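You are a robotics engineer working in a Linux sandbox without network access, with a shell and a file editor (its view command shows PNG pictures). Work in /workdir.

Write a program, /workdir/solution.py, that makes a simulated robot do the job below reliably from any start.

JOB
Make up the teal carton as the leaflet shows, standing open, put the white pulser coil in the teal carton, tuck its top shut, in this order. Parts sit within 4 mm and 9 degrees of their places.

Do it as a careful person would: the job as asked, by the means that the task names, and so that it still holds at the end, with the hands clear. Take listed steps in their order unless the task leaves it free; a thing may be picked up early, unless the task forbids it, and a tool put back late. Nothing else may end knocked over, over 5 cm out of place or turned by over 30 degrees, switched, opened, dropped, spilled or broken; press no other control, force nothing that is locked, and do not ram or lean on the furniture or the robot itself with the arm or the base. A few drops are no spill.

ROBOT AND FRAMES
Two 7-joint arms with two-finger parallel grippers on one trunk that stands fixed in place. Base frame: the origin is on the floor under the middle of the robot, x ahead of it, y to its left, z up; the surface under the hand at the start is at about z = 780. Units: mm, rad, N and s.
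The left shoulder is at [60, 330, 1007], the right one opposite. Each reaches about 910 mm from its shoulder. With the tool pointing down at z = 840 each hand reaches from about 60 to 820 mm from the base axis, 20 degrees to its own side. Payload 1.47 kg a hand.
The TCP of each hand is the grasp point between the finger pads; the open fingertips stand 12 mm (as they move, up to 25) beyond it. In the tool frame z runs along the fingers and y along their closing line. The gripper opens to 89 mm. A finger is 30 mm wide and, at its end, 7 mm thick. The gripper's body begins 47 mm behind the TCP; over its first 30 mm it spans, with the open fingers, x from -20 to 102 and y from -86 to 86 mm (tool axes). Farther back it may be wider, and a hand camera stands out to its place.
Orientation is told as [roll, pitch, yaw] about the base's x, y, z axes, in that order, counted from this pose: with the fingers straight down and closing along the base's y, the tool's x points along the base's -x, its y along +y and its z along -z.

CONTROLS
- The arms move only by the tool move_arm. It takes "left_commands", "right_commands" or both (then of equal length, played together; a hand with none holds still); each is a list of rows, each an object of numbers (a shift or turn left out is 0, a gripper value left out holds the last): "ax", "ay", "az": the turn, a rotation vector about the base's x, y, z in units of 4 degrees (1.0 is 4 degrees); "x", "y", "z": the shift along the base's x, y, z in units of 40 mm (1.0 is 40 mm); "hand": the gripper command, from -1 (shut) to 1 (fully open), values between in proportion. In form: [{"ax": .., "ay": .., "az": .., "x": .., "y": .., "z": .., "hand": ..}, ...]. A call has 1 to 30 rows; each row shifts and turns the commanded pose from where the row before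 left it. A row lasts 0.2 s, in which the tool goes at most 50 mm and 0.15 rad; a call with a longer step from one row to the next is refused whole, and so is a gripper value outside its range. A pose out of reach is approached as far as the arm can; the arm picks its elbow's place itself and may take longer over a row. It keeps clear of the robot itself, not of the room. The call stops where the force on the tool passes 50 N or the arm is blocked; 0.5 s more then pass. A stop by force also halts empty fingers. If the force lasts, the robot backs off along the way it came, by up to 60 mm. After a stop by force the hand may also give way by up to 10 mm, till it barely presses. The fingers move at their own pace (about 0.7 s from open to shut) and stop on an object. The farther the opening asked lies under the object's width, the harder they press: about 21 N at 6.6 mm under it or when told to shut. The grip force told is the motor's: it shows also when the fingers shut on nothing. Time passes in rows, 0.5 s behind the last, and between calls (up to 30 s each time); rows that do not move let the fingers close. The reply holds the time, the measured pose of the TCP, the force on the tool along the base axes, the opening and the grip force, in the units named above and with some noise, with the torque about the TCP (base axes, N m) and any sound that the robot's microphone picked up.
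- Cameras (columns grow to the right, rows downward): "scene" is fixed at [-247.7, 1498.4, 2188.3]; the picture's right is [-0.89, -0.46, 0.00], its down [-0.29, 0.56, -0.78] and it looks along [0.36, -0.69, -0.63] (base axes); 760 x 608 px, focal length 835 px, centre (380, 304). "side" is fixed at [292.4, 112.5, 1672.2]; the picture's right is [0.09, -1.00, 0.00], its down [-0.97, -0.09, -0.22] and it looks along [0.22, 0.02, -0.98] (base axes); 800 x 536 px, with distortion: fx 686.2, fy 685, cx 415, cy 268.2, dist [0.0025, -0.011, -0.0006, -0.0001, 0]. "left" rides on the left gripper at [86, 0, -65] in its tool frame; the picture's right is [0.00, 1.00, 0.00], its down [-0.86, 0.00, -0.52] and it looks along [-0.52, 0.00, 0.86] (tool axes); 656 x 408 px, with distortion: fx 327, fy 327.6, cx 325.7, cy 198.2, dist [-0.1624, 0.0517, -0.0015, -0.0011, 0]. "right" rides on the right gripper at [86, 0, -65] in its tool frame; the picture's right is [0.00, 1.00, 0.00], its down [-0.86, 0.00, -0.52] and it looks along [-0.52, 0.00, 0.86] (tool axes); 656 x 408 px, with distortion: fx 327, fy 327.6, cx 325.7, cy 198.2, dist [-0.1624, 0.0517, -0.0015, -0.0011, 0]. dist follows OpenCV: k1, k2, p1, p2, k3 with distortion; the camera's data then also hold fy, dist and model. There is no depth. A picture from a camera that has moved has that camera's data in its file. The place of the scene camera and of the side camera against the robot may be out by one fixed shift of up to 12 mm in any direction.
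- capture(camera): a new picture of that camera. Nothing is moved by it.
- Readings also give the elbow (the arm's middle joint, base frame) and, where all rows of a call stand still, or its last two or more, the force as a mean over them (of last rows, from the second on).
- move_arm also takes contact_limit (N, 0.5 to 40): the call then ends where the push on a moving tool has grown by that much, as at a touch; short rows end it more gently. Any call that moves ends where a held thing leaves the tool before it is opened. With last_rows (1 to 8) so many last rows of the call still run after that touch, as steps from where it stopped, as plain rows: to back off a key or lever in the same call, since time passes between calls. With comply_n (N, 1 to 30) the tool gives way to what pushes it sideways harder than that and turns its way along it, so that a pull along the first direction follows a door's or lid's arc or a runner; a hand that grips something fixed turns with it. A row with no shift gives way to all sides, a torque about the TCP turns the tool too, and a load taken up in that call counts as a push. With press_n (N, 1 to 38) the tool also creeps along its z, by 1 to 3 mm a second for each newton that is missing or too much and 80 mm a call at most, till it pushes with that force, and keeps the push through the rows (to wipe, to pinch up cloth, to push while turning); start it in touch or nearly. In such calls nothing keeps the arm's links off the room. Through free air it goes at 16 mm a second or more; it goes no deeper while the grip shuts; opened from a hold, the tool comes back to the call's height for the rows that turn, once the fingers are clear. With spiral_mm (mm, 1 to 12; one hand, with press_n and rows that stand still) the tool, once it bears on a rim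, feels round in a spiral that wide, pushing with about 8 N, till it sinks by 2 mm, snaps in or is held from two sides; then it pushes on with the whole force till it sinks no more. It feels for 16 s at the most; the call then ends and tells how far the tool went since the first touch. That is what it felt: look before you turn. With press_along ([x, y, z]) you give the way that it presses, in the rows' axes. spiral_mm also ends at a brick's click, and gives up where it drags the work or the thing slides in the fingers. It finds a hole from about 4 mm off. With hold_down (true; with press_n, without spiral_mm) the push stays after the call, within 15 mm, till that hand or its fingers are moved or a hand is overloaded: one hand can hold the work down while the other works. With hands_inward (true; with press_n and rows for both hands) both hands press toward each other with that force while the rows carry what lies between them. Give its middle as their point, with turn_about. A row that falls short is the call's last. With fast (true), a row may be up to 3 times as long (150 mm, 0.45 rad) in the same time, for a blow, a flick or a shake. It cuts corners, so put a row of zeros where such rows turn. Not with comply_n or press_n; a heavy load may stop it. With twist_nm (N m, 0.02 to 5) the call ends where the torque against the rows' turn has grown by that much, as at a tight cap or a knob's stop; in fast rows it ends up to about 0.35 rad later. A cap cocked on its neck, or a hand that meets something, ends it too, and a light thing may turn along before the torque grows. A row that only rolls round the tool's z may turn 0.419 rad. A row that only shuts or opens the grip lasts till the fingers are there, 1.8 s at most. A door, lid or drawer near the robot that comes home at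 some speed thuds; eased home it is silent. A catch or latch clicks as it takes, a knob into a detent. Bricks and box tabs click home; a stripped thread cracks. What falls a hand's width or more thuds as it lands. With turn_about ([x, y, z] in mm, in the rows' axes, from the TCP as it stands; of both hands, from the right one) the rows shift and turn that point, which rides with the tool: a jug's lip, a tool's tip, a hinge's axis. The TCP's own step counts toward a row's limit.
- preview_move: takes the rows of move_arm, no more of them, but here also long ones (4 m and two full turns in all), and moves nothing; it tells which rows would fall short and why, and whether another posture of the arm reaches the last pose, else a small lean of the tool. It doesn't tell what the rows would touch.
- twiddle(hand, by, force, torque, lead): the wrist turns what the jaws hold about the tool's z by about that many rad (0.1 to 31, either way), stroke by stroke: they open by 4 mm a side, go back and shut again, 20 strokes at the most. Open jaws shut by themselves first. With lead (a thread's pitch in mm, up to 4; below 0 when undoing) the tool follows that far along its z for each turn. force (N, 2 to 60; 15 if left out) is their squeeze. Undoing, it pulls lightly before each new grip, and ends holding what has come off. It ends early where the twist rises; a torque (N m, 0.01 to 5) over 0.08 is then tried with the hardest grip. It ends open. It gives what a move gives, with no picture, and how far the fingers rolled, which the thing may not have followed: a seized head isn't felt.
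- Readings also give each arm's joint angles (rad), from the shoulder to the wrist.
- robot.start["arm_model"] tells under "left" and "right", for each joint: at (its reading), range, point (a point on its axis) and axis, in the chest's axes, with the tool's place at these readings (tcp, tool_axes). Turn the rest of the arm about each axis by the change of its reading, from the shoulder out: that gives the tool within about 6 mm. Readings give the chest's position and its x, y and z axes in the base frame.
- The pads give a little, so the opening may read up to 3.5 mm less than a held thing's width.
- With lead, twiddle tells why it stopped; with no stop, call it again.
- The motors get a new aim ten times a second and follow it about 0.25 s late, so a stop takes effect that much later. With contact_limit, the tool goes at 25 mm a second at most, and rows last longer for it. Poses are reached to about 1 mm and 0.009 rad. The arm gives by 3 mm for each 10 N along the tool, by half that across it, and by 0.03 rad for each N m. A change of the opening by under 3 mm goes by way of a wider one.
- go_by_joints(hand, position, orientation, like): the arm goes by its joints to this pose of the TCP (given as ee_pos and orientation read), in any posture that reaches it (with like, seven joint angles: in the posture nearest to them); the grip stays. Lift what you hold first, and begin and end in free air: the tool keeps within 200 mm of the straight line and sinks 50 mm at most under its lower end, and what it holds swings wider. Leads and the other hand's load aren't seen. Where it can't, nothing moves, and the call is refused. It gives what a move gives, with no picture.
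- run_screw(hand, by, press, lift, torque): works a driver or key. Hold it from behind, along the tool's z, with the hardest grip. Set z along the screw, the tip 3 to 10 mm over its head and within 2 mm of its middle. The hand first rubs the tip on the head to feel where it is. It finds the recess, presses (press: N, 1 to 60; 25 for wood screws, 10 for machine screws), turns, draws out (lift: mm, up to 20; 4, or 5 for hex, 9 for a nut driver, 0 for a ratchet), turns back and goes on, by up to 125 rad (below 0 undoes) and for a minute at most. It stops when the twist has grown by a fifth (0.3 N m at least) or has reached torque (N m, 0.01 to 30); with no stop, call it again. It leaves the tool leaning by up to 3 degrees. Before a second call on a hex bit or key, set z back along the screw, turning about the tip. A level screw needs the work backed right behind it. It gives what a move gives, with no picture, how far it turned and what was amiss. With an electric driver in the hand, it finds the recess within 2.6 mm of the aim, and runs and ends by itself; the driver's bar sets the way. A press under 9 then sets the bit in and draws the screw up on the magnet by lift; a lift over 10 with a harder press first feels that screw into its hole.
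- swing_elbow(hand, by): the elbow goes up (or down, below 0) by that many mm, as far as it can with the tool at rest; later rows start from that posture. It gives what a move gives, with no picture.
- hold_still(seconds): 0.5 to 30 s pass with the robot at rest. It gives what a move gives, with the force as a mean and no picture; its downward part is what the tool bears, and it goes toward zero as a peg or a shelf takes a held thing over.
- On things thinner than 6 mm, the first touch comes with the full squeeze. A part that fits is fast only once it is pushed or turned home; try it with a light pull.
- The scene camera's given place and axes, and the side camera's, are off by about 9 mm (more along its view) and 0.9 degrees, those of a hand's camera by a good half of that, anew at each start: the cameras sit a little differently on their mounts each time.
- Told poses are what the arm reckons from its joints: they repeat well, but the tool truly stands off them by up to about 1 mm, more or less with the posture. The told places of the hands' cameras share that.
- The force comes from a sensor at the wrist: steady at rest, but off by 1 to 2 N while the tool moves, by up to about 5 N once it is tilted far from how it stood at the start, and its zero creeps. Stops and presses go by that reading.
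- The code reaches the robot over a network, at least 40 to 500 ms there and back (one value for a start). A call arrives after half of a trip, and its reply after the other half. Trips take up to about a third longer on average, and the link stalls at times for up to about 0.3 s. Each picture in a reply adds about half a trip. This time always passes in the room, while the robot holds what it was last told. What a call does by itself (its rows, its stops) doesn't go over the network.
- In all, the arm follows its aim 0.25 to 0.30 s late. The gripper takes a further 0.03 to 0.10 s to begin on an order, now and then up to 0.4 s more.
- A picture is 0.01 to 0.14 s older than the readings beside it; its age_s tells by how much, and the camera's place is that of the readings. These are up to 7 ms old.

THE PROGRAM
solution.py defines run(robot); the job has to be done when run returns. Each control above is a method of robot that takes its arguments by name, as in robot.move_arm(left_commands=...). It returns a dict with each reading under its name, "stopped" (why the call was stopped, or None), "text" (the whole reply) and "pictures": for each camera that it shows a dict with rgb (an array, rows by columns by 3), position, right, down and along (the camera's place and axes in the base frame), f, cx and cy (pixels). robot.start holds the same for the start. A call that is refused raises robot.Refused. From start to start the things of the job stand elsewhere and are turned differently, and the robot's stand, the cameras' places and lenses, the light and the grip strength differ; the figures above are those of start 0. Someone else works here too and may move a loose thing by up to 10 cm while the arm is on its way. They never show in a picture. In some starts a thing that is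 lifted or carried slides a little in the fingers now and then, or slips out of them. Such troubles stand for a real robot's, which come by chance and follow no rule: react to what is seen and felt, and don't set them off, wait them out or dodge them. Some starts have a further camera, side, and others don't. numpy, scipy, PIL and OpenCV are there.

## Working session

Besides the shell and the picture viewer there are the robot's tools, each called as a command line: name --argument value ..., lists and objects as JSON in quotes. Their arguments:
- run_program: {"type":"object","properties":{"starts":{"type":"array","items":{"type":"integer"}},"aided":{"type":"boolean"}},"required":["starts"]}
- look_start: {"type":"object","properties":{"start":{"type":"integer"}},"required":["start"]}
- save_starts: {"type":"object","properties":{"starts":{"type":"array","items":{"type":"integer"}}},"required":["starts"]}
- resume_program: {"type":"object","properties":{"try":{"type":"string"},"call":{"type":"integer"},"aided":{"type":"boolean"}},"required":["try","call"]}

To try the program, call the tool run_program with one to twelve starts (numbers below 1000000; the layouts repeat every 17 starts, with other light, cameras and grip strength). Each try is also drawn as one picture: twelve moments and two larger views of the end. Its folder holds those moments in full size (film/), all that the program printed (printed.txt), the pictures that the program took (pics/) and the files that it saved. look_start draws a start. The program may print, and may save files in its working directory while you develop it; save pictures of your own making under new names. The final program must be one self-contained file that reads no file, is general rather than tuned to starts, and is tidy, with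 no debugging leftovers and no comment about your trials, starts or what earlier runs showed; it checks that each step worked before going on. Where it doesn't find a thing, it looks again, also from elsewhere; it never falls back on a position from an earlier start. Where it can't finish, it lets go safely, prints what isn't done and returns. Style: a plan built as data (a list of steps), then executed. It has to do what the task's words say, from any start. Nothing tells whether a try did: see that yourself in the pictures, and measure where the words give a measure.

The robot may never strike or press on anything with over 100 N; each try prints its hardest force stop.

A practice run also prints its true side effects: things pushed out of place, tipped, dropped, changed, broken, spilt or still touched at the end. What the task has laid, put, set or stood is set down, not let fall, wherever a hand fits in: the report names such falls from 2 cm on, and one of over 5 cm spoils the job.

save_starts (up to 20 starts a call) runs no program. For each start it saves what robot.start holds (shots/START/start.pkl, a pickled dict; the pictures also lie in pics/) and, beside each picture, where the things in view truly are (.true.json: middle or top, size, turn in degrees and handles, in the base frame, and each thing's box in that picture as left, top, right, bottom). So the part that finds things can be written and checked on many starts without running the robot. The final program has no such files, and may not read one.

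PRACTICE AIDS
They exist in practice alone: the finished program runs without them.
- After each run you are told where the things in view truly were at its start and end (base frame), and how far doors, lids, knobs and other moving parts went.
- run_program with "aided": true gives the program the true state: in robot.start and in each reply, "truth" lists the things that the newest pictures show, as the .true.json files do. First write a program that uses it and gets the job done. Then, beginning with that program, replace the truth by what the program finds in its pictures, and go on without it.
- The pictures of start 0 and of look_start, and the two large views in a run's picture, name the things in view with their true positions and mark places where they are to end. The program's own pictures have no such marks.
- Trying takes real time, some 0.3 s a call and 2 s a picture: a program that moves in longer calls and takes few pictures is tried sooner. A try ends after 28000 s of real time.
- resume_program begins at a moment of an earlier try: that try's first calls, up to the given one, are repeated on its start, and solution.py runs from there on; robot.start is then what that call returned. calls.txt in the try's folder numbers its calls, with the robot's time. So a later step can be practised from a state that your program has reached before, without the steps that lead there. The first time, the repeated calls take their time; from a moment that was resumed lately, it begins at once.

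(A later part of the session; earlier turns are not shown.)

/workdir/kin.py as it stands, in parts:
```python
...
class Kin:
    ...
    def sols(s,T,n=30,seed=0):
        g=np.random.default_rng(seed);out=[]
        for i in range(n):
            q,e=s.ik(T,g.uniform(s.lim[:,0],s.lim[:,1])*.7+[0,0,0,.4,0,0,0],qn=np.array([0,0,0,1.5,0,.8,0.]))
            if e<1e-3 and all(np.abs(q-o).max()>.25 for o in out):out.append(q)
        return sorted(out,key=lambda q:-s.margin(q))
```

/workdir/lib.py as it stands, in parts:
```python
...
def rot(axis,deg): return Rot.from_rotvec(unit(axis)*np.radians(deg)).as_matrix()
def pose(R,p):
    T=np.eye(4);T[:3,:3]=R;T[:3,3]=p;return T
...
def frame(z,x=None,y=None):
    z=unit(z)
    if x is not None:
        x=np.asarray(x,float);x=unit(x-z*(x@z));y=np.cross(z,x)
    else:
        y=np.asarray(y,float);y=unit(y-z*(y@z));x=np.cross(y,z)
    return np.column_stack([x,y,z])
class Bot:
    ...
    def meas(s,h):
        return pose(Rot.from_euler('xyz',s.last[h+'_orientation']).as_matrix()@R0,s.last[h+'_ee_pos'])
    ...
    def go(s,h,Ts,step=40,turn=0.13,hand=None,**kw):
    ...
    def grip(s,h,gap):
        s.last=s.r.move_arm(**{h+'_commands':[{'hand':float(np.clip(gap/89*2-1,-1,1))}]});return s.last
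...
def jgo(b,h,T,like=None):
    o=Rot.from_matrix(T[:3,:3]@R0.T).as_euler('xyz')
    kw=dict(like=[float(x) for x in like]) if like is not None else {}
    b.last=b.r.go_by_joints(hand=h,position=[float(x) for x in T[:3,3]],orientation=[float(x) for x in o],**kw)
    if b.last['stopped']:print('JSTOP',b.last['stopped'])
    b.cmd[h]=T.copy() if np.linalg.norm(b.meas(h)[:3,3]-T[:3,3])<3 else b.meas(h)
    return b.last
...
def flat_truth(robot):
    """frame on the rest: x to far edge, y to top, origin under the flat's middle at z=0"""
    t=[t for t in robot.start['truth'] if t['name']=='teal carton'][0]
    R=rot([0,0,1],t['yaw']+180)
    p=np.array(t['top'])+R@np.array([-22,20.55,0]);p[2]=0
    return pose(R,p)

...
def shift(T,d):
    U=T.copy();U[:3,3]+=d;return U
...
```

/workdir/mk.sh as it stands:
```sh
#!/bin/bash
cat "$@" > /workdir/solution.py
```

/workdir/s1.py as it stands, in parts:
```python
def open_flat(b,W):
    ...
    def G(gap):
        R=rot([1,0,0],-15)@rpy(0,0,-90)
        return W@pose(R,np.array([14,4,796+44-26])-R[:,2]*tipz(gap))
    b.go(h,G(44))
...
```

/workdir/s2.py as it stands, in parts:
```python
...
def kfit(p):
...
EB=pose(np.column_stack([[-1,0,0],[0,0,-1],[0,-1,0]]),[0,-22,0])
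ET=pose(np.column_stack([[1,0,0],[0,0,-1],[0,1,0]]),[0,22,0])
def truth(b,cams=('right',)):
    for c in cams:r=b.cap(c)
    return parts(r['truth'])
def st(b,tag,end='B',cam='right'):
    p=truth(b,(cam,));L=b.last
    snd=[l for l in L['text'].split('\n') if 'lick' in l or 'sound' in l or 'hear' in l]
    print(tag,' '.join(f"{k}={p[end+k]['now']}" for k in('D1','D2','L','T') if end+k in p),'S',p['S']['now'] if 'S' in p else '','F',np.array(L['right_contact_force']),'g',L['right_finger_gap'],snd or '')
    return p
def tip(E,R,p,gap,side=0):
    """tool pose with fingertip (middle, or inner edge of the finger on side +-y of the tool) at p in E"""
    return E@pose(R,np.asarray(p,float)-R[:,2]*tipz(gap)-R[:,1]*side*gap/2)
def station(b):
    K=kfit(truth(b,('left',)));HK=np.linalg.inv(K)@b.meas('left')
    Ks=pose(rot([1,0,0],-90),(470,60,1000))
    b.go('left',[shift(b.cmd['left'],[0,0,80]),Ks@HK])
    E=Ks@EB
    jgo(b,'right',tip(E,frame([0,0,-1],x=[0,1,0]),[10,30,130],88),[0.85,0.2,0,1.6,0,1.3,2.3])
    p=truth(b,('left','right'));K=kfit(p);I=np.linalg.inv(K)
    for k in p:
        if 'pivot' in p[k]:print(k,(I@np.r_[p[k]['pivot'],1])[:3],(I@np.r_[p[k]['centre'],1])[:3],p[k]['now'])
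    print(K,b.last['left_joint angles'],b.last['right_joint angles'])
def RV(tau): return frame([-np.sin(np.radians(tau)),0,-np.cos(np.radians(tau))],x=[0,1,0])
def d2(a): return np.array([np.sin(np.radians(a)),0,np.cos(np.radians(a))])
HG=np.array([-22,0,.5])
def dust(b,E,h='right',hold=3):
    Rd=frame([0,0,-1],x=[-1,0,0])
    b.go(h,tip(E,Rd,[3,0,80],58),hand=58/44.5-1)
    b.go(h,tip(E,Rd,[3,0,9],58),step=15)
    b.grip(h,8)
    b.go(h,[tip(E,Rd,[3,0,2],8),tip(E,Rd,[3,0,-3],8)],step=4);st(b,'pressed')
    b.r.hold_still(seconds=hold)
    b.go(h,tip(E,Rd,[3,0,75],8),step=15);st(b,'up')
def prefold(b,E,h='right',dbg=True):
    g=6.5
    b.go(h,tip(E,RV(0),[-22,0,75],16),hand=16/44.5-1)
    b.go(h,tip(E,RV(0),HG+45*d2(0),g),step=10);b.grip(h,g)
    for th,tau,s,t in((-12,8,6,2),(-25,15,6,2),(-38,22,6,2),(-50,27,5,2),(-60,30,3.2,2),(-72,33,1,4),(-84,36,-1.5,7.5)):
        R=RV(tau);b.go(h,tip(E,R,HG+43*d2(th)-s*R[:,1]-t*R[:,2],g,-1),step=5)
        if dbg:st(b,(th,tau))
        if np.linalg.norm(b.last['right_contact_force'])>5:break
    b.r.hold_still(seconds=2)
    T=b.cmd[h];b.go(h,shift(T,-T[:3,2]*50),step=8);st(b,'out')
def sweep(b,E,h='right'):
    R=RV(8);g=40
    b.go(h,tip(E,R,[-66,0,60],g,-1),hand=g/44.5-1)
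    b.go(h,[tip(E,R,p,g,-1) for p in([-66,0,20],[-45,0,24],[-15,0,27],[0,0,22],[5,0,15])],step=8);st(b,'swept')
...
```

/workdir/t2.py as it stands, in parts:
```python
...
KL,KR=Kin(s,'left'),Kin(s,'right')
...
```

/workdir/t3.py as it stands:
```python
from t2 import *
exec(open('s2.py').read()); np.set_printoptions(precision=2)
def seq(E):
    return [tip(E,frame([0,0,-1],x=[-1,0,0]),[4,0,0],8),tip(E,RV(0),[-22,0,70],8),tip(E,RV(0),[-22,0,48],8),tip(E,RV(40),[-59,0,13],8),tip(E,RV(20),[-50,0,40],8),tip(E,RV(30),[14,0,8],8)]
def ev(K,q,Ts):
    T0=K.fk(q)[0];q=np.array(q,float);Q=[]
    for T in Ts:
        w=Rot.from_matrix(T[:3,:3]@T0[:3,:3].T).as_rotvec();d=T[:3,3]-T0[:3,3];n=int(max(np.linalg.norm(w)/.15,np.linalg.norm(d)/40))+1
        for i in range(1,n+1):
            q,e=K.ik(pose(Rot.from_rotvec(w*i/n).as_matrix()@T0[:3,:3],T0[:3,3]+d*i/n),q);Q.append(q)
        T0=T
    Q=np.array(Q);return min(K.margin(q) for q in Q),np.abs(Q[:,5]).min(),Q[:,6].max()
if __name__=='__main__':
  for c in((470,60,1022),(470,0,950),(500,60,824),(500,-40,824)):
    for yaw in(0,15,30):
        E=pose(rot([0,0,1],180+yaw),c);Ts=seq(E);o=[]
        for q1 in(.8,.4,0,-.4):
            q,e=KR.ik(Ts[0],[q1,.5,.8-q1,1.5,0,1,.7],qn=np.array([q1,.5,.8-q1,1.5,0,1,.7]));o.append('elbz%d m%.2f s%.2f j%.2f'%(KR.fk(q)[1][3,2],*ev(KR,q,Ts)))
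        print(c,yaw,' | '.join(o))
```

resume_program --try "runs/016_start9" --call 61 --aided true

```text
start 9: the program ran to its end; ended at 137 s after 23 calls; force stops 0; side effects: teal carton is still touched; teal carton  back is still touched; teal carton  base lid is still touched; teal carton  lid is still touched; picture: runs/017_start9/film.png
truly, at the start (base frame, mm): white pulser coil middle [530.0, 56.0, 790.0], turned 94.0 degrees; teal carton top [571.0, 212.0, 819.0], turned 171.0 degrees; back box flap middle [565.0, -194.0, 915.0], turned to -18.0 degrees (shut 90.0, open -18.0); top tuck middle [542.0, 311.0, 802.0], turned to 0.0 degrees (shut 90.0, open 0.0); top lid middle [538.0, 283.0, 802.0], turned to 0.0 degrees (shut 90.0, open 0.0); carton panel middle [531.0, 239.0, 802.0], turned to 6.0 degrees (shut 0.0, open 90.0); side panel middle [531.0, 239.0, 799.0], turned to 6.0 degrees (shut 0.0, open 90.0); top far-side dust flap middle [578.0, 265.0, 800.0], turned to 0.0 degrees (shut 90.0, open 0.0); carton panel middle [574.0, 233.0, 800.0], turned to 6.0 degrees (shut 0.0, open 90.0); bottom label-side dust flap middle [524.0, 208.0, 799.0], turned to -0.0 degrees (shut 90.0, open 0.0); left box flap middle [456.0, -280.0, 912.0], turned to -18.0 degrees (shut 90.0, open -18.0); sealed carton middle [495.0, -233.0, 850.0], turned 0.0 degrees; blank rest middle [555.0, 236.0, 789.0], turned -99.0 degrees; sealed carton middle [542.0, -233.0, 850.0], turned 0.0 degrees; bottom far-side dust flap middle [570.0, 200.0, 799.0], turned to 0.0 degrees (shut 90.0, open 0.0); bottom lid middle [567.0, 189.0, 796.0], turned to -0.0 degrees (shut 90.0, open 0.0)
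truly, at the end (base frame, mm): teal carton middle [491.0, 65.0, 999.0], turned -75.0 degrees; white pulser coil middle [530.0, 56.0, 790.0], turned 94.0 degrees; teal carton top [470.0, 59.0, 1020.0], turned -75.0 degrees; carton panel middle [464.0, 80.0, 1000.0], turned to 89.0 degrees (shut 0.0, open 90.0); bottom tuck middle [456.0, 56.0, 1045.0], turned to 98.3 degrees (shut 90.0, open 0.0); top far-side dust flap middle [462.0, 80.0, 967.0], turned to 0.0 degrees (shut 90.0, open 0.0); carton panel middle [448.0, 53.0, 1000.0], turned to 88.9 degrees (shut 0.0, open 90.0); bottom far-side dust flap middle [468.0, 70.0, 1023.0], turned to 83.4 degrees (shut 90.0, open 0.0); bottom lid middle [475.0, 61.0, 1037.0], turned to 49.8 degrees (shut 90.0, open 0.0); side panel middle [475.0, 37.0, 1000.0], turned to 89.0 degrees (shut 0.0, open 90.0); bottom label-side dust flap middle [471.0, 48.0, 1020.0], turned to 99.1 degrees (shut 90.0, open 0.0); top lid middle [448.0, 53.0, 956.0], turned to 2.3 degrees (shut 90.0, open 0.0); top label-side dust flap middle [476.0, 37.0, 968.0], turned to -0.0 degrees (shut 90.0, open 0.0); top tuck middle [449.0, 53.0, 928.0], turned to 0.1 degrees (shut 90.0, open 0.0); blank rest middle [555.0, 236.0, 789.0], turned -99.0 degrees; back box flap middle [565.0, -194.0, 915.0], turned to -18.0 degrees (shut 90.0, open -18.0)
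truly, parts that move: back box flap turns from 90 (shut) to -18 (open) degrees: -18 at the start, -18 to -18 on the way, -18 at the end; top tuck turns from 90 (shut) to 0 (open) degrees: 0 at the start, 0 to 0.1 on the way, 0.1 at the end; top lid turns from 90 (shut) to 0 (open) degrees: 0 at the start, 0 to 2.3 on the way, 2.3 at the end; carton panel turns from 0 (shut) to 90 (open) degrees: 6 at the start, 6 to 6 on the way, 6 at the end; side panel turns from 0 (shut) to 90 (open) degrees: 6 at the start, 6 to 89.9 on the way, 89 at the end; top far-side dust flap turns from 90 (shut) to 0 (open) degrees: 0 at the start, 0 to 0 on the way, 0 at the end; carton panel turns from 0 (shut) to 90 (open) degrees: 6 at the start, 6 to 6 on the way, 6 at the end; bottom label-side dust flap turns from 90 (shut) to 0 (open) degrees: -0 at the start, -0 to 99.1 on the way, 99.1 at the end
start D1=57.6 D2=99.0 L=0.7 T=98.3 S 88.9 F [ 0.4  0.  -0.2] g 39.9 
4 D1=57.5 D2=99.0 L=5.3 T=98.3 S 88.9 F [ 0.5  0.2 -0.2] g 39.9 
8 D1=57.4 D2=99.0 L=8.4 T=98.3 S 88.9 F [0.4 0.2 0. ] g 39.9 
12 D1=57.4 D2=99.0 L=12.8 T=98.3 S 88.9 F [0.5 0.2 0. ] g 39.9 
16 D1=57.7 D2=99.0 L=14.4 T=98.3 S 89.1 F [ 1.5 -0.1  0. ] g 40.3 
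20 D1=59.1 D2=99.0 L=16.2 T=98.3 S 89.4 F [2.4 0.5 0.7] g 40.3 
24 D1=62.4 D2=99.0 L=18.7 T=98.3 S 89.6 F [3.2 0.5 1.1] g 40.9 
28 D1=67.5 D2=99.0 L=23.2 T=98.3 S 89.8 F [3.2 0.3 1.6] g 40.9 
33 D1=77.6 D2=99.0 L=31.2 T=98.3 S 89.0 F [ 0.4  0.3 -0.2] g 39.9 
40 D1=80.2 D2=99.0 L=37.8 T=98.3 S 89.0 F [ 0.6  0.2 -0.1] g 39.9 
50 D1=83.3 D2=99.1 L=49.7 T=98.3 S 89.0 F [0.5 0.2 0. ] g 39.9
```

```bash
cd /workdir
cat >> s2.py <<'E'
def vgo(b,E,steps,h='right',step=5,**kw):
    """steps: (tau,x,z,gap,side); gap is ramped with the rows"""
    rows=[];T0=b.cmd[h];g0=b.gap[h] if hasattr(b,'gap') else b.last[h+'_finger_gap']
    for tau,x,z,g,side in steps:
        T=tip(E,RV(tau),[x,0,z],g,side);r=b.rows(T0,[T],step,.08)
        for i,q in enumerate(r):q['hand']=(g0+(g-g0)*(i+1)/len(r))/44.5-1
        rows+=r;T0=T;g0=g
    for i in range(0,len(rows),30):
        b.last=b.r.move_arm(**{h+'_commands':rows[i:i+30]},**kw)
        if b.last['stopped']:print('STOP',b.last['stopped']);b.cmd[h]=b.meas(h);break
    else:b.cmd[h]=T0
    b.gap={h:g0}
def close(b,E,end='B',x2=19.8,h='right'):
    b.gap={h:b.last[h+'_finger_gap']}
    vgo(b,E,[(15,14,55,78,1)],step=25);vgo(b,E,[(15,14,3,78,1)],step=8);st(b,'held',end)
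    vgo(b,E,[(15,14,3,30.5,1)],step=3);st(b,'over',end)
    vgo(b,E,[(13,-4,22,30.5,-1),(11,1,16.5,30.5,-1),(10,3.5,11.5,30.5,-1)],step=4);st(b,'arc',end)
    vgo(b,E,[(10,3.5,11.5,18,-1)],step=2);g=b.last[h+'_finger_gap'];st(b,'V',end)
    dx=(18-g)/2
    for z in(8,6,4,2.5):
        vgo(b,E,[(10,x2+dx,z,18,1)],step=1.5);st(b,z,end)
    for tau,x,z in((5,6,5),(0,8,3),(0,8,1.5),(0,8,0),(0,8,-1.5)):
        vgo(b,E,[(tau,x,z,18,-1)],step=1.5);st(b,('p',z),end)
    vgo(b,E,[(0,8,45,18,-1)],step=10);st(b,'up',end)
E
cat > exp.py <<'E'
def run(robot):
    b=Bot(robot);h='right'
    K=kfit(truth(b));E=K@EB
    T=b.cmd[h];b.go(h,shift(T,-T[:3,2]*50),step=8);st(b,'out')
    close(b,E)
E
./mk.sh lib.py s1.py s2.py exp.py
```

```text
(no output)
```

resume_program --try "runs/015_start9" --call 52 --aided true

```text
start 9: the program ran to its end; ended at 137 s after 32 calls; force stops 0; side effects: teal carton is still touched; teal carton  back is still touched; teal carton  lid is still touched; picture: runs/018_start9/film.png
truly, at the start (base frame, mm): white pulser coil middle [530.0, 56.0, 790.0], turned 94.0 degrees; teal carton top [571.0, 212.0, 819.0], turned 171.0 degrees; back box flap middle [565.0, -194.0, 915.0], turned to -18.0 degrees (shut 90.0, open -18.0); top tuck middle [542.0, 311.0, 802.0], turned to 0.0 degrees (shut 90.0, open 0.0); top lid middle [538.0, 283.0, 802.0], turned to 0.0 degrees (shut 90.0, open 0.0); carton panel middle [531.0, 239.0, 802.0], turned to 6.0 degrees (shut 0.0, open 90.0); side panel middle [531.0, 239.0, 799.0], turned to 6.0 degrees (shut 0.0, open 90.0); top far-side dust flap middle [578.0, 265.0, 800.0], turned to 0.0 degrees (shut 90.0, open 0.0); carton panel middle [574.0, 233.0, 800.0], turned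 to 6.0 degrees (shut 0.0, open 90.0); bottom label-side dust flap middle [524.0, 208.0, 799.0], turned to -0.0 degrees (shut 90.0, open 0.0); left box flap middle [456.0, -280.0, 912.0], turned to -18.0 degrees (shut 90.0, open -18.0); sealed carton middle [495.0, -233.0, 850.0], turned 0.0 degrees; blank rest middle [555.0, 236.0, 789.0], turned -99.0 degrees; sealed carton middle [542.0, -233.0, 850.0], turned 0.0 degrees; bottom far-side dust flap middle [570.0, 200.0, 799.0], turned to 0.0 degrees (shut 90.0, open 0.0); bottom lid middle [567.0, 189.0, 796.0], turned to -0.0 degrees (shut 90.0, open 0.0)
truly, at the end (base frame, mm): teal carton middle [491.0, 65.0, 999.0], turned -75.0 degrees; white pulser coil middle [530.0, 56.0, 790.0], turned 94.0 degrees; teal carton top [469.0, 60.0, 1020.0], turned -75.0 degrees; carton panel middle [464.0, 81.0, 1000.0], turned to 88.9 degrees (shut 0.0, open 90.0); top far-side dust flap middle [462.0, 80.0, 967.0], turned to 0.0 degrees (shut 90.0, open 0.0); carton panel middle [448.0, 53.0, 1000.0], turned to 88.9 degrees (shut 0.0, open 90.0); bottom far-side dust flap middle [468.0, 70.0, 1023.0], turned to 83.2 degrees (shut 90.0, open 0.0); side panel middle [475.0, 37.0, 999.0], turned to 88.9 degrees (shut 0.0, open 90.0); bottom label-side dust flap middle [471.0, 48.0, 1020.0], turned to 100.0 degrees (shut 90.0, open 0.0); top lid middle [448.0, 53.0, 955.0], turned to 1.9 degrees (shut 90.0, open 0.0); top label-side dust flap middle [476.0, 38.0, 967.0], turned to -0.0 degrees (shut 90.0, open 0.0); bottom tuck middle [457.0, 56.0, 1044.0], turned to 112.1 degrees (shut 90.0, open 0.0); bottom lid middle [475.0, 61.0, 1037.0], turned to 49.3 degrees (shut 90.0, open 0.0); top tuck middle [448.0, 53.0,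 928.0], turned to 0.1 degrees (shut 90.0, open 0.0); blank rest middle [555.0, 236.0, 789.0], turned -99.0 degrees; back box flap middle [565.0, -194.0, 915.0], turned to -18.0 degrees (shut 90.0, open -18.0)
truly, parts that move: back box flap turns from 90 (shut) to -18 (open) degrees: -18 at the start, -18 to -18 on the way, -18 at the end; top tuck turns from 90 (shut) to 0 (open) degrees: 0 at the start, 0 to 0.1 on the way, 0.1 at the end; top lid turns from 90 (shut) to 0 (open) degrees: 0 at the start, 0 to 1.9 on the way, 1.9 at the end; carton panel turns from 0 (shut) to 90 (open) degrees: 6 at the start, 6 to 6 on the way, 6 at the end; side panel turns from 0 (shut) to 90 (open) degrees: 6 at the start, 6 to 88.9 on the way, 88.9 at the end; top far-side dust flap turns from 90 (shut) to 0 (open) degrees: 0 at the start, 0 to 0 on the way, 0 at the end; carton panel turns from 0 (shut) to 90 (open) degrees: 6 at the start, 6 to 6 on the way, 6 at the end; bottom label-side dust flap turns from 90 (shut) to 0 (open) degrees: -0 at the start, -0 to 100 on the way, 100 at the end
out D1=57.9 D2=99.0 L=-39.4 T=90.4 S 88.9 F [1.3 0.  0. ] g 25.7 
held D1=81.1 D2=99.0 L=-39.1 T=90.4 S 88.9 F [0.7 0.  0. ] g 77.9 
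over D1=78.6 D2=99.0 L=31.9 T=90.4 S 88.9 F [0.9 0.1 0. ] g 30.0 ['heard: thud']
arc D1=86.2 D2=99.0 L=65.8 T=90.4 S 88.9 F [0.5 0.1 0.1] g 30.0 
V D1=86.2 D2=99.0 L=66.0 T=90.8 S 88.9 F [ 0.6  0.2 -0.2] g 18.2 
8 D1=86.0 D2=99.0 L=64.4 T=100.5 S 88.9 F [ 0.4  0.1 -0.1] g 18.2 
6 D1=86.6 D2=99.0 L=68.8 T=103.5 S 88.9 F [0.4 0.1 0.1] g 18.2 
4 D1=87.2 D2=99.0 L=73.4 T=108.2 S 88.9 F [0.4 0.3 0. ] g 18.2 
2.5 D1=87.5 D2=100.0 L=75.1 T=110.4 S 88.9 F [0.4 0.3 0.1] g 18.2 
('p', 5) D1=87.6 D2=100.0 L=76.1 T=110.4 S 88.9 F [1.3 0.8 1.7] g 18.5 
('p', 3) D1=87.6 D2=100.0 L=76.4 T=111.2 S 88.9 F [2.7 1.1 3.6] g 18.5 
('p', 1.5) D1=87.7 D2=100.0 L=76.9 T=112.5 S 88.9 F [2.1 1.4 5.2] g 18.5 
('p', 0) D1=87.9 D2=100.0 L=77.3 T=113.2 S 88.9 F [1.8 1.2 6.5] g 18.5 
('p', -1.5) D1=88.3 D2=100.0 L=77.6 T=113.3 S 88.8 F [1.3 0.7 7.8] g 18.5 
up D1=83.3 D2=100.0 L=49.5 T=112.1 S 88.9 F [ 0.1  0.1 -0.3] g 18.2
```

```bash
cd /workdir; sed -n 53,66p runs/018*/calls.txt | tr '\n' ';'; cat > exp.py <<'E'
def run(robot):
    b=Bot(robot);h='right';b.gap={h:18}
    K=kfit(truth(b));E=K@EB
    for x2 in(22.3,21.9,21.5,21.1,20.7,20.3,19.9):
        vgo(b,E,[(10,x2,8,18,1),(10,x2,5.5,18,1)],step=2);st(b,x2)
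        vgo(b,E,[(10,26,7,18,1),(5,8,3.5,18,-1)],step=2);st(b,'   press')
        vgo(b,E,[(10,26,9.5,18,1)],step=3)
E
./mk.sh lib.py s1.py s2.py exp.py
```

```text
53 105.3 s capture;54 107.7 s move_arm;55 107.9 s capture;56 109.6 s move_arm;57 111.8 s move_arm;58 112.1 s capture;59 114.8 s move_arm;60 115.1 s capture;61 117.6 s move_arm;62 117.8 s capture;63 120.1 s move_arm;64 120.3 s capture;65 121.6 s move_arm;66 121.9 s capture;
```

resume_program --try "runs/018_start9" --call 63 --aided true

```text
start 9: the program ran to its end; ended at 163 s after 36 calls; force stops 0; side effects: teal carton is still touched; teal carton  back is still touched; teal carton  lid is still touched; picture: runs/019_start9/film.png
truly, at the start (base frame, mm): white pulser coil middle [530.0, 56.0, 790.0], turned 94.0 degrees; teal carton top [571.0, 212.0, 819.0], turned 171.0 degrees; back box flap middle [565.0, -194.0, 915.0], turned to -18.0 degrees (shut 90.0, open -18.0); top tuck middle [542.0, 311.0, 802.0], turned to 0.0 degrees (shut 90.0, open 0.0); top lid middle [538.0, 283.0, 802.0], turned to 0.0 degrees (shut 90.0, open 0.0); carton panel middle [531.0, 239.0, 802.0], turned to 6.0 degrees (shut 0.0, open 90.0); side panel middle [531.0, 239.0, 799.0], turned to 6.0 degrees (shut 0.0, open 90.0); top far-side dust flap middle [578.0, 265.0, 800.0], turned to 0.0 degrees (shut 90.0, open 0.0); carton panel middle [574.0, 233.0, 800.0], turned to 6.0 degrees (shut 0.0, open 90.0); bottom label-side dust flap middle [524.0, 208.0, 799.0], turned to -0.0 degrees (shut 90.0, open 0.0); left box flap middle [456.0, -280.0, 912.0], turned to -18.0 degrees (shut 90.0, open -18.0); sealed carton middle [495.0, -233.0, 850.0], turned 0.0 degrees; blank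 rest middle [555.0, 236.0, 789.0], turned -99.0 degrees; sealed carton middle [542.0, -233.0, 850.0], turned 0.0 degrees; bottom far-side dust flap middle [570.0, 200.0, 799.0], turned to 0.0 degrees (shut 90.0, open 0.0); bottom lid middle [567.0, 189.0, 796.0], turned to -0.0 degrees (shut 90.0, open 0.0)
truly, at the end (base frame, mm): teal carton middle [491.0, 65.0, 999.0], turned -75.0 degrees; white pulser coil middle [530.0, 56.0, 790.0], turned 94.0 degrees; teal carton top [470.0, 59.0, 1020.0], turned -75.0 degrees; carton panel middle [464.0, 81.0, 1000.0], turned to 89.0 degrees (shut 0.0, open 90.0); top far-side dust flap middle [462.0, 80.0, 967.0], turned to 0.0 degrees (shut 90.0, open 0.0); carton panel middle [448.0, 53.0, 1000.0], turned to 89.0 degrees (shut 0.0, open 90.0); bottom far-side dust flap middle [468.0, 70.0, 1022.0], turned to 89.3 degrees (shut 90.0, open 0.0); bottom tuck middle [450.0, 54.0, 1016.0], turned to 98.0 degrees (shut 90.0, open 0.0); bottom lid middle [470.0, 59.0, 1023.0], turned to 90.0 degrees (shut 90.0, open 0.0); side panel middle [475.0, 37.0, 1000.0], turned to 89.0 degrees (shut 0.0, open 90.0); bottom label-side dust flap middle [471.0, 48.0, 1020.0], turned to 99.1 degrees (shut 90.0, open 0.0); top lid middle [449.0, 53.0, 955.0], turned to 3.6 degrees (shut 90.0, open 0.0); top label-side dust flap middle [476.0, 37.0, 967.0], turned to -0.0 degrees (shut 90.0, open 0.0); top tuck middle [450.0, 53.0, 928.0], turned to 0.1 degrees (shut 90.0, open 0.0); blank rest middle [555.0, 236.0, 789.0], turned -99.0 degrees; back box flap middle [565.0, -194.0, 915.0], turned to -18.0 degrees (shut 90.0, open -18.0)
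truly, parts that move: back box flap turns from 90 (shut) to -18 (open) degrees: -18 at the start, -18 to -18 on the way, -18 at the end; top tuck turns from 90 (shut) to 0 (open) degrees: 0 at the start, 0 to 0.1 on the way, 0.1 at the end; top lid turns from 90 (shut) to 0 (open) degrees: 0 at the start, 0 to 3.6 on the way, 3.6 at the end; carton panel turns from 0 (shut) to 90 (open) degrees: 6 at the start, 6 to 6 on the way, 6 at the end; side panel turns from 0 (shut) to 90 (open) degrees: 6 at the start, 6 to 89 on the way, 89 at the end; top far-side dust flap turns from 90 (shut) to 0 (open) degrees: 0 at the start, 0 to 0 on the way, 0 at the end; carton panel turns from 0 (shut) to 90 (open) degrees: 6 at the start, 6 to 6 on the way, 6 at the end; bottom label-side dust flap turns from 90 (shut) to 0 (open) degrees: -0 at the start, -0 to 99.1 on the way, 99.1 at the end
22.3 D1=86.8 D2=99.0 L=70.4 T=92.6 S 88.9 F [ 0.4  0.3 -0.1] g 18.2 
   press D1=87.2 D2=99.0 L=73.0 T=92.1 S 89.0 F [-0.3  0.7  4.9] g 18.2 
21.9 D1=86.8 D2=99.0 L=70.3 T=92.2 S 88.9 F [0.6 0.2 0. ] g 18.2 
   press D1=87.2 D2=99.0 L=73.1 T=91.8 S 89.0 F [-0.4  0.7  4.9] g 18.2 
21.5 D1=86.8 D2=99.0 L=69.9 T=91.3 S 88.9 F [ 0.8  0.3 -0.1] g 18.2 
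   press D1=87.2 D2=99.1 L=73.1 T=90.8 S 89.0 F [-0.2  0.4  4.6] g 18.2 
21.1 D1=86.5 D2=99.1 L=68.8 T=94.9 S 89.0 F [ 0.5  0.4 -0.1] g 18.2 ['heard: thud']
   press D1=87.1 D2=99.1 L=72.9 T=95.1 S 89.0 F [-0.1  0.3  4.9] g 18.2 
20.7 D1=86.6 D2=99.1 L=68.9 T=97.2 S 89.0 F [ 0.6  0.3 -0.1] g 18.2 
   press D1=87.1 D2=99.1 L=72.9 T=97.0 S 89.0 F [0.4 0.6 4.3] g 18.2 
20.3 D1=86.7 D2=99.1 L=69.8 T=97.0 S 89.0 F [0.4 0.4 0. ] g 18.2 
   press D1=89.3 D2=99.1 L=90.0 T=98.0 S 89.0 F [ 0.2  0.4 -0.1] g 18.2 ['heard: click, thud']
19.9 D1=89.3 D2=99.1 L=90.0 T=98.0 S 89.0 F [ 0.4  0.2 -0.1] g 18.2 
   press D1=89.3 D2=99.1 L=90.0 T=98.0 S 89.0 F [ 0.3  0.4 -0.1] g 18.2
```

```bash
cd /workdir
cat > exp.py <<'E'
def run(robot):
    b=Bot(robot);h='right';b.gap={h:18}
    K=kfit(truth(b));E=K@EB
    for x2 in(20.4,20.1,19.8,19.5,19.2,18.9,18.6):
        vgo(b,E,[(10,x2,8.5,18,1),(10,x2,7,18,1)],step=2);st(b,x2)
        vgo(b,E,[(10,26,8,18,1),(5,8,5.6,18,-1)],step=2);st(b,'   press')
        vgo(b,E,[(10,26,9.5,18,1)],step=3)
E
./mk.sh lib.py s1.py s2.py exp.py
```

```text
(no output)
```

resume_program --try "runs/018_start9" --call 63 --aided true

```text
start 9: the program ran to its end; ended at 162 s after 36 calls; force stops 0; side effects: teal carton is still touched; teal carton  back is still touched; teal carton  base lid is still touched; teal carton  lid is still touched; picture: runs/020_start9/film.png
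truly, at the start (base frame, mm): white pulser coil middle [530.0, 56.0, 790.0], turned 94.0 degrees; teal carton top [571.0, 212.0, 819.0], turned 171.0 degrees; back box flap middle [565.0, -194.0, 915.0], turned to -18.0 degrees (shut 90.0, open -18.0); top tuck middle [542.0, 311.0, 802.0], turned to 0.0 degrees (shut 90.0, open 0.0); top lid middle [538.0, 283.0, 802.0], turned to 0.0 degrees (shut 90.0, open 0.0); carton panel middle [531.0, 239.0, 802.0], turned to 6.0 degrees (shut 0.0, open 90.0); side panel middle [531.0, 239.0, 799.0], turned to 6.0 degrees (shut 0.0, open 90.0); top far-side dust flap middle [578.0, 265.0, 800.0], turned to 0.0 degrees (shut 90.0, open 0.0); carton panel middle [574.0, 233.0, 800.0], turned to 6.0 degrees (shut 0.0, open 90.0); bottom label-side dust flap middle [524.0, 208.0, 799.0], turned to -0.0 degrees (shut 90.0, open 0.0); left box flap middle [456.0, -280.0, 912.0], turned to -18.0 degrees (shut 90.0, open -18.0); sealed carton middle [495.0, -233.0, 850.0], turned 0.0 degrees; blank rest middle [555.0, 236.0, 789.0], turned -99.0 degrees; sealed carton middle [542.0, -233.0, 850.0], turned 0.0 degrees; bottom far-side dust flap middle [570.0, 200.0, 799.0], turned to 0.0 degrees (shut 90.0, open 0.0); bottom lid middle [567.0, 189.0, 796.0], turned to -0.0 degrees (shut 90.0, open 0.0)
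truly, at the end (base frame, mm): teal carton middle [491.0, 65.0, 999.0], turned -75.0 degrees; white pulser coil middle [530.0, 56.0, 790.0], turned 94.0 degrees; teal carton top [470.0, 59.0, 1020.0], turned -75.0 degrees; carton panel middle [464.0, 80.0, 1000.0], turned to 89.0 degrees (shut 0.0, open 90.0); top far-side dust flap middle [462.0, 80.0, 967.0], turned to 0.0 degrees (shut 90.0, open 0.0); bottom tuck middle [453.0, 55.0, 1033.0], turned to 112.0 degrees (shut 90.0, open 0.0); carton panel middle [448.0, 53.0, 1000.0], turned to 89.0 degrees (shut 0.0, open 90.0); bottom far-side dust flap middle [468.0, 70.0, 1022.0], turned to 86.2 degrees (shut 90.0, open 0.0); bottom lid middle [472.0, 60.0, 1031.0], turned to 66.3 degrees (shut 90.0, open 0.0); side panel middle [475.0, 37.0, 1000.0], turned to 89.0 degrees (shut 0.0, open 90.0); bottom label-side dust flap middle [471.0, 48.0, 1020.0], turned to 100.0 degrees (shut 90.0, open 0.0); top lid middle [449.0, 53.0, 955.0], turned to 3.6 degrees (shut 90.0, open 0.0); top label-side dust flap middle [476.0, 37.0, 967.0], turned to -0.0 degrees (shut 90.0, open 0.0); top tuck middle [450.0, 53.0, 928.0], turned to 0.1 degrees (shut 90.0, open 0.0); blank rest middle [555.0, 236.0, 789.0], turned -99.0 degrees; back box flap middle [565.0, -194.0, 915.0], turned to -18.0 degrees (shut 90.0, open -18.0)
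truly, parts that move: back box flap turns from 90 (shut) to -18 (open) degrees: -18 at the start, -18 to -18 on the way, -18 at the end; top tuck turns from 90 (shut) to 0 (open) degrees: 0 at the start, 0 to 0.1 on the way, 0.1 at the end; top lid turns from 90 (shut) to 0 (open) degrees: 0 at the start, 0 to 3.6 on the way, 3.6 at the end; carton panel turns from 0 (shut) to 90 (open) degrees: 6 at the start, 6 to 6 on the way, 6 at the end; side panel turns from 0 (shut) to 90 (open) degrees: 6 at the start, 6 to 89 on the way, 89 at the end; top far-side dust flap turns from 90 (shut) to 0 (open) degrees: 0 at the start, 0 to 0 on the way, 0 at the end; carton panel turns from 0 (shut) to 90 (open) degrees: 6 at the start, 6 to 6 on the way, 6 at the end; bottom label-side dust flap turns from 90 (shut) to 0 (open) degrees: -0 at the start, -0 to 100 on the way, 100 at the end
20.4 D1=86.5 D2=99.0 L=67.8 T=102.3 S 88.9 F [ 0.6  0.1 -0.2] g 18.2 
   press D1=88.0 D2=99.0 L=79.6 T=102.3 S 88.9 F [0.2 0.1 0. ] g 18.2 
20.1 D1=86.4 D2=99.0 L=67.5 T=102.3 S 88.9 F [ 0.6  0.  -0.1] g 18.2 
   press D1=88.0 D2=99.0 L=79.4 T=102.2 S 88.9 F [0.5 0.1 0.2] g 18.2 
19.8 D1=86.2 D2=99.0 L=66.2 T=104.9 S 88.9 F [ 0.6  0.2 -0.3] g 18.2 
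   press D1=88.0 D2=100.0 L=79.2 T=102.4 S 89.0 F [0.5 0.  0. ] g 18.2 
19.5 D1=86.2 D2=100.0 L=66.3 T=107.8 S 89.0 F [0.6 0.3 0.1] g 18.2 
   press D1=87.6 D2=100.0 L=76.0 T=107.8 S 89.0 F [0.5 1.1 1.7] g 18.2 
19.2 D1=86.2 D2=100.0 L=66.1 T=107.8 S 89.0 F [0.4 0.3 0. ] g 18.2 
   press D1=87.5 D2=100.0 L=75.9 T=107.8 S 89.0 F [0.4 1.  1.7] g 18.2 
18.9 D1=86.2 D2=100.0 L=66.0 T=108.3 S 89.0 F [ 0.5  0.3 -0.1] g 18.2 
   press D1=87.6 D2=100.0 L=76.0 T=108.3 S 89.0 F [0.6 0.2 1.6] g 18.2 
18.6 D1=86.0 D2=100.0 L=65.1 T=112.2 S 89.0 F [ 0.3  0.3 -0.1] g 18.2 
   press D1=87.6 D2=100.0 L=76.2 T=112.0 S 89.0 F [0.  0.2 2. ] g 18.2
```

```bash
cd /workdir
cat > t4.py <<'E'
from t3 import *
q0=KL.ik(pose(np.eye(3),[560,200,900])@HK,[0.6,0.37,-0.11,1.98,0.06,0.8,2.03])[0]
for c in((470,100),(470,0),(470,-100),(560,0),(560,-100)):
  for yaw in(0,15,30,45,60):
    Kt=pose(rot([0,0,1],yaw)@np.column_stack([[-1,0,0],[0,0,1],[0,1,0]]),(*c,803))
    S=[q for q in KL.sols(Kt@HK,10) if q[5]>0]
    E=Kt@ET
    Ts=[tip(E,RV(15),[0,0,10],8),tip(E,RV(0),[0,0,10],8)]
    q=KR.ik(Ts[1],[.8,.6,0,1.6,0,1,2.],qn=np.array([.8,.6,0,1.6,0,1,2.]))[0]
    o=''
    q=KL.ik(Kt@HK,[.24,.6,-.11,2.15,1.62+yaw/60,1.33,-2.72],qn=np.array([.24,.6,-.11,2.15,1.62,1.33,-2.72]))
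    print(c,yaw,q[0],'e%.3f'%q[1],'elb',KL.fk(q[0])[1][3].round(),'worker m%.2f s%.2f j%.2f'%ev(KR,KR.ik(Ts[1],[.8,.6,0,1.6,0,1,2.],qn=np.array([.8,.6,0,1.6,0,1,2.]))[0],Ts))
E
python3 t4.py
```

```text
(470, 100) 0 [ 0.16  0.54 -0.18  2.26  1.52  1.41 -2.79] e0.000 elb [ 254.  308. 1232.] worker m0.46 s0.69 j2.60
(470, 100) 15 [ 0.19  0.43 -0.16  2.46  1.81  1.3  -2.87] e0.000 elb [ 229.  306. 1251.] worker m0.75 s0.61 j2.30
(470, 100) 30 [ 0.24  0.35 -0.11  2.62  2.18  1.24 -2.97] e0.000 elb [ 206.  300. 1265.] worker m1.07 s0.55 j1.98
(470, 100) 45 [ 0.33  0.29 -0.05  2.73  2.62  1.21 -3.05] e0.009 elb [ 187.  289. 1273.] worker m1.17 s0.53 j1.64
(470, 100) 60 [ 0.5   0.26 -0.    2.78  3.05  1.21 -3.05] e0.065 elb [ 172.  269. 1276.] worker m1.18 s0.54 j1.38
(470, 0) 0 [ 0.3   0.55 -0.06  2.22  1.72  1.26 -2.76] e0.000 elb [ 250.  274. 1229.] worker m0.54 s0.57 j2.51
(470, 0) 15 [ 0.34  0.46 -0.02  2.39  2.07  1.17 -2.88] e0.000 elb [ 227.  272. 1246.] worker m0.87 s0.50 j2.18
(470, 0) 30 [ 0.4   0.4   0.03  2.52  2.48  1.12 -3.01] e0.000 elb [ 207.  265. 1257.] worker m0.90 s0.45 j1.80
(470, 0) 45 [ 0.59  0.36  0.01  2.58  2.94  1.11 -3.05] e0.037 elb [ 186.  244. 1263.] worker m0.90 s0.45 j1.47
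(470, 0) 60 [ 0.74  0.34  0.04  2.61  3.05  1.1  -3.05] e0.314 elb [ 167.  230. 1266.] worker m0.92 s0.49 j1.22
(470, -100) 0 [ 0.44  0.62  0.04  2.09  1.89  1.12 -2.73] e0.000 elb [ 252.  237. 1215.] worker m0.69 s0.48 j2.36
(470, -100) 15 [ 0.49  0.54  0.08  2.23  2.28  1.02 -2.88] e0.000 elb [ 231.  234. 1231.] worker m0.70 s0.42 j1.98
(470, -100) 30 [ 0.57  0.5   0.12  2.32  2.72  0.98 -3.05] e0.000 elb [ 213.  225. 1240.] worker m0.69 s0.40 j1.55
(470, -100) 45 [ 0.87  0.47 -0.04  2.35  3.05  0.99 -3.05] e0.101 elb [ 178.  194. 1244.] worker m0.70 s0.43 j1.29
(470, -100) 60 [ 1.05  0.45 -0.09  2.38  3.05  0.97 -3.05] e0.501 elb [ 151.  180. 1247.] worker m0.74 s0.49 j1.03
(560, 0) 0 [ 0.27  0.73 -0.08  1.9   1.65  1.29 -2.6 ] e0.000 elb [ 286.  271. 1191.] worker m0.75 s0.62 j2.30
(560, 0) 15 [ 0.31  0.62 -0.05  2.1   1.97  1.14 -2.72] e0.000 elb [ 263.  268. 1216.] worker m1.07 s0.56 j1.99
(560, 0) 30 [ 0.37  0.54 -0.01  2.23  2.35  1.04 -2.87] e0.000 elb [ 242.  259. 1231.] worker m1.19 s0.54 j1.65
(560, 0) 45 [ 0.46  0.5   0.02  2.31  2.79  0.99 -3.03] e0.000 elb [ 226.  247. 1240.] worker m1.20 s0.55 j1.38
(560, 0) 60 [ 0.73  0.48 -0.11  2.33  3.05  0.97 -3.05] e0.166 elb [ 200.  213. 1242.] worker m1.23 s0.59 j1.14
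(560, -100) 0 [ 0.41  0.79 -0.01  1.77  1.77  1.14 -2.55] e0.000 elb [ 286.  233. 1175.] worker m0.91 s0.52 j2.14
(560, -100) 15 [ 0.45  0.7   0.04  1.94  2.12  0.98 -2.72] e0.000 elb [ 265.  230. 1198.] worker m0.99 s0.48 j1.78
(560, -100) 30 [ 0.53  0.63  0.05  2.04  2.55  0.89 -2.91] e0.000 elb [ 245.  219. 1212.] worker m0.99 s0.48 j1.45
(560, -100) 45 [ 0.7   0.61 -0.02  2.09  3.01  0.87 -3.05] e0.012 elb [ 221.  195. 1218.] worker m1.01 s0.51 j1.21
(560, -100) 60 [ 1.06  0.62 -0.27  2.1   3.05  0.84 -3.05] e0.360 elb [ 177.  152. 1215.] worker m1.05 s0.58 j0.96
```

```bash
cd /workdir; sed -i 's/np.array(\[14,4,796+44-26\])/np.array([14,-3,796+44-26])/' s1.py
python3 - <<'E'
s=open('/workdir/s2.py').read()
a=s.index('def station');b=s.index('def RV')
s=s[:a]+'''def station(b):
    K=kfit(truth(b,('left',)));b.HK=HK=np.linalg.inv(K)@b.meas('left')
    Ks=pose(rot([0,0,1],12)@rot([1,0,0],-90),(470,60,1000))
    b.go('left',[shift(b.cmd['left'],[0,0,80]),Ks@HK])
    E=Ks@EB
    jgo(b,'right',tip(E,frame([0,0,-1],x=[-1,0,0]),[3,0,130],88),[0.7,0.2,0,1.6,0,1.3,.5])
'''+s[b:]
a=s.index('def prefold');b=s.index('def sweep')
s=s[:a]+'''def prefold(b,E,end='B',h='right'):
    g=6.5
    b.go(h,tip(E,RV(0),[-22,0,75],16),hand=16/44.5-1)
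    b.go(h,tip(E,RV(0),HG+45*d2(0),g),step=10);b.grip(h,g)
    Ts=[]
    for th,tau,s,t in((-12,8,6,2),(-25,15,6,2),(-38,22,6,2),(-50,27,5,2),(-61,30,3,2)):
        R=RV(tau);Ts.append(tip(E,R,HG+43*d2(th)-s*R[:,1]-t*R[:,2],g,-1))
    b.go(h,Ts,step=5);b.grip(h,16)
    T=b.cmd[h];b.go(h,shift(T,-T[:3,2]*50),step=8);st(b,'prefolded',end)
'''+s[b:]
a=s.index('def close')
s=s[:a]+'''def close(b,E,end='B',h='right'):
    b.gap={h:b.last[h+'_finger_gap']}
    vgo(b,E,[(15,14,55,78,1)],step=25);vgo(b,E,[(15,14,3,78,1)],step=8)
    vgo(b,E,[(15,14,3,30.5,1)],step=3);st(b,'over',end)
    vgo(b,E,[(13,-4,22,30.5,-1),(11,1,16.5,30.5,-1),(10,5,11.5,30.5,-1),(10,5.5,11.5,18,-1)],step=4);st(b,'V',end)
    for x2 in np.arange(22,18,-.45):
        vgo(b,E,[(10,x2,8.5,18,1),(10,x2,7,18,1)],step=2)
        vgo(b,E,[(10,26,8,18,1),(5,8,5.6,18,-1)],step=2);F=b.last[h+'_contact_force'][2];st(b,round(x2,2),end)
        if F<1:
            vgo(b,E,[(0,9,2,18,-1)],step=2)
            if 'click' in b.last['text']:break
        vgo(b,E,[(10,26,9.5,18,1)],step=3)
    vgo(b,E,[(0,8,75,18,-1)],step=15);st(b,'up',end)
def flip(b):
    Kt=pose(rot([0,0,1],12)@np.column_stack([[-1,0,0],[0,0,1],[0,1,0]]),(470,60,1000))
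    T0=b.cmd['left'];T1=Kt@b.HK
    Tm=T0@pose(rot([0,0,1],90),[0,0,0])
    b.go('right',shift(b.cmd['right'],[0,-120,80]))
    b.go('left',[Tm,T1]);print(b.last['left_joint angles'])
    return Kt
'''
open('/workdir/s2.py','w').write(s)
E
cat > exp.py <<'E'
def run(robot):
    b=Bot(robot);W=flat_truth(robot)
    open_flat(b,W);station(b)
    E=kfit(truth(b))@EB
    dust(b,E);prefold(b,E);close(b,E)
    Kt=flip(b);E=Kt@ET
    b.go('right',tip(E,RV(0),[-22,0,130],16),hand=16/44.5-1)
    E=kfit(truth(b))@ET
    for y in(0,-5,-10,-15,-20,-30):
        rows=b.rows(b.cmd['right'],[tip(E,RV(10),[5,y,60],18),tip(E,RV(10),[5,y,0],18)],10)
        print(y,robot.preview_move(right_commands=rows)['text'][:200])
E
./mk.sh lib.py s1.py s2.py exp.py
```

```text
(no output)
```

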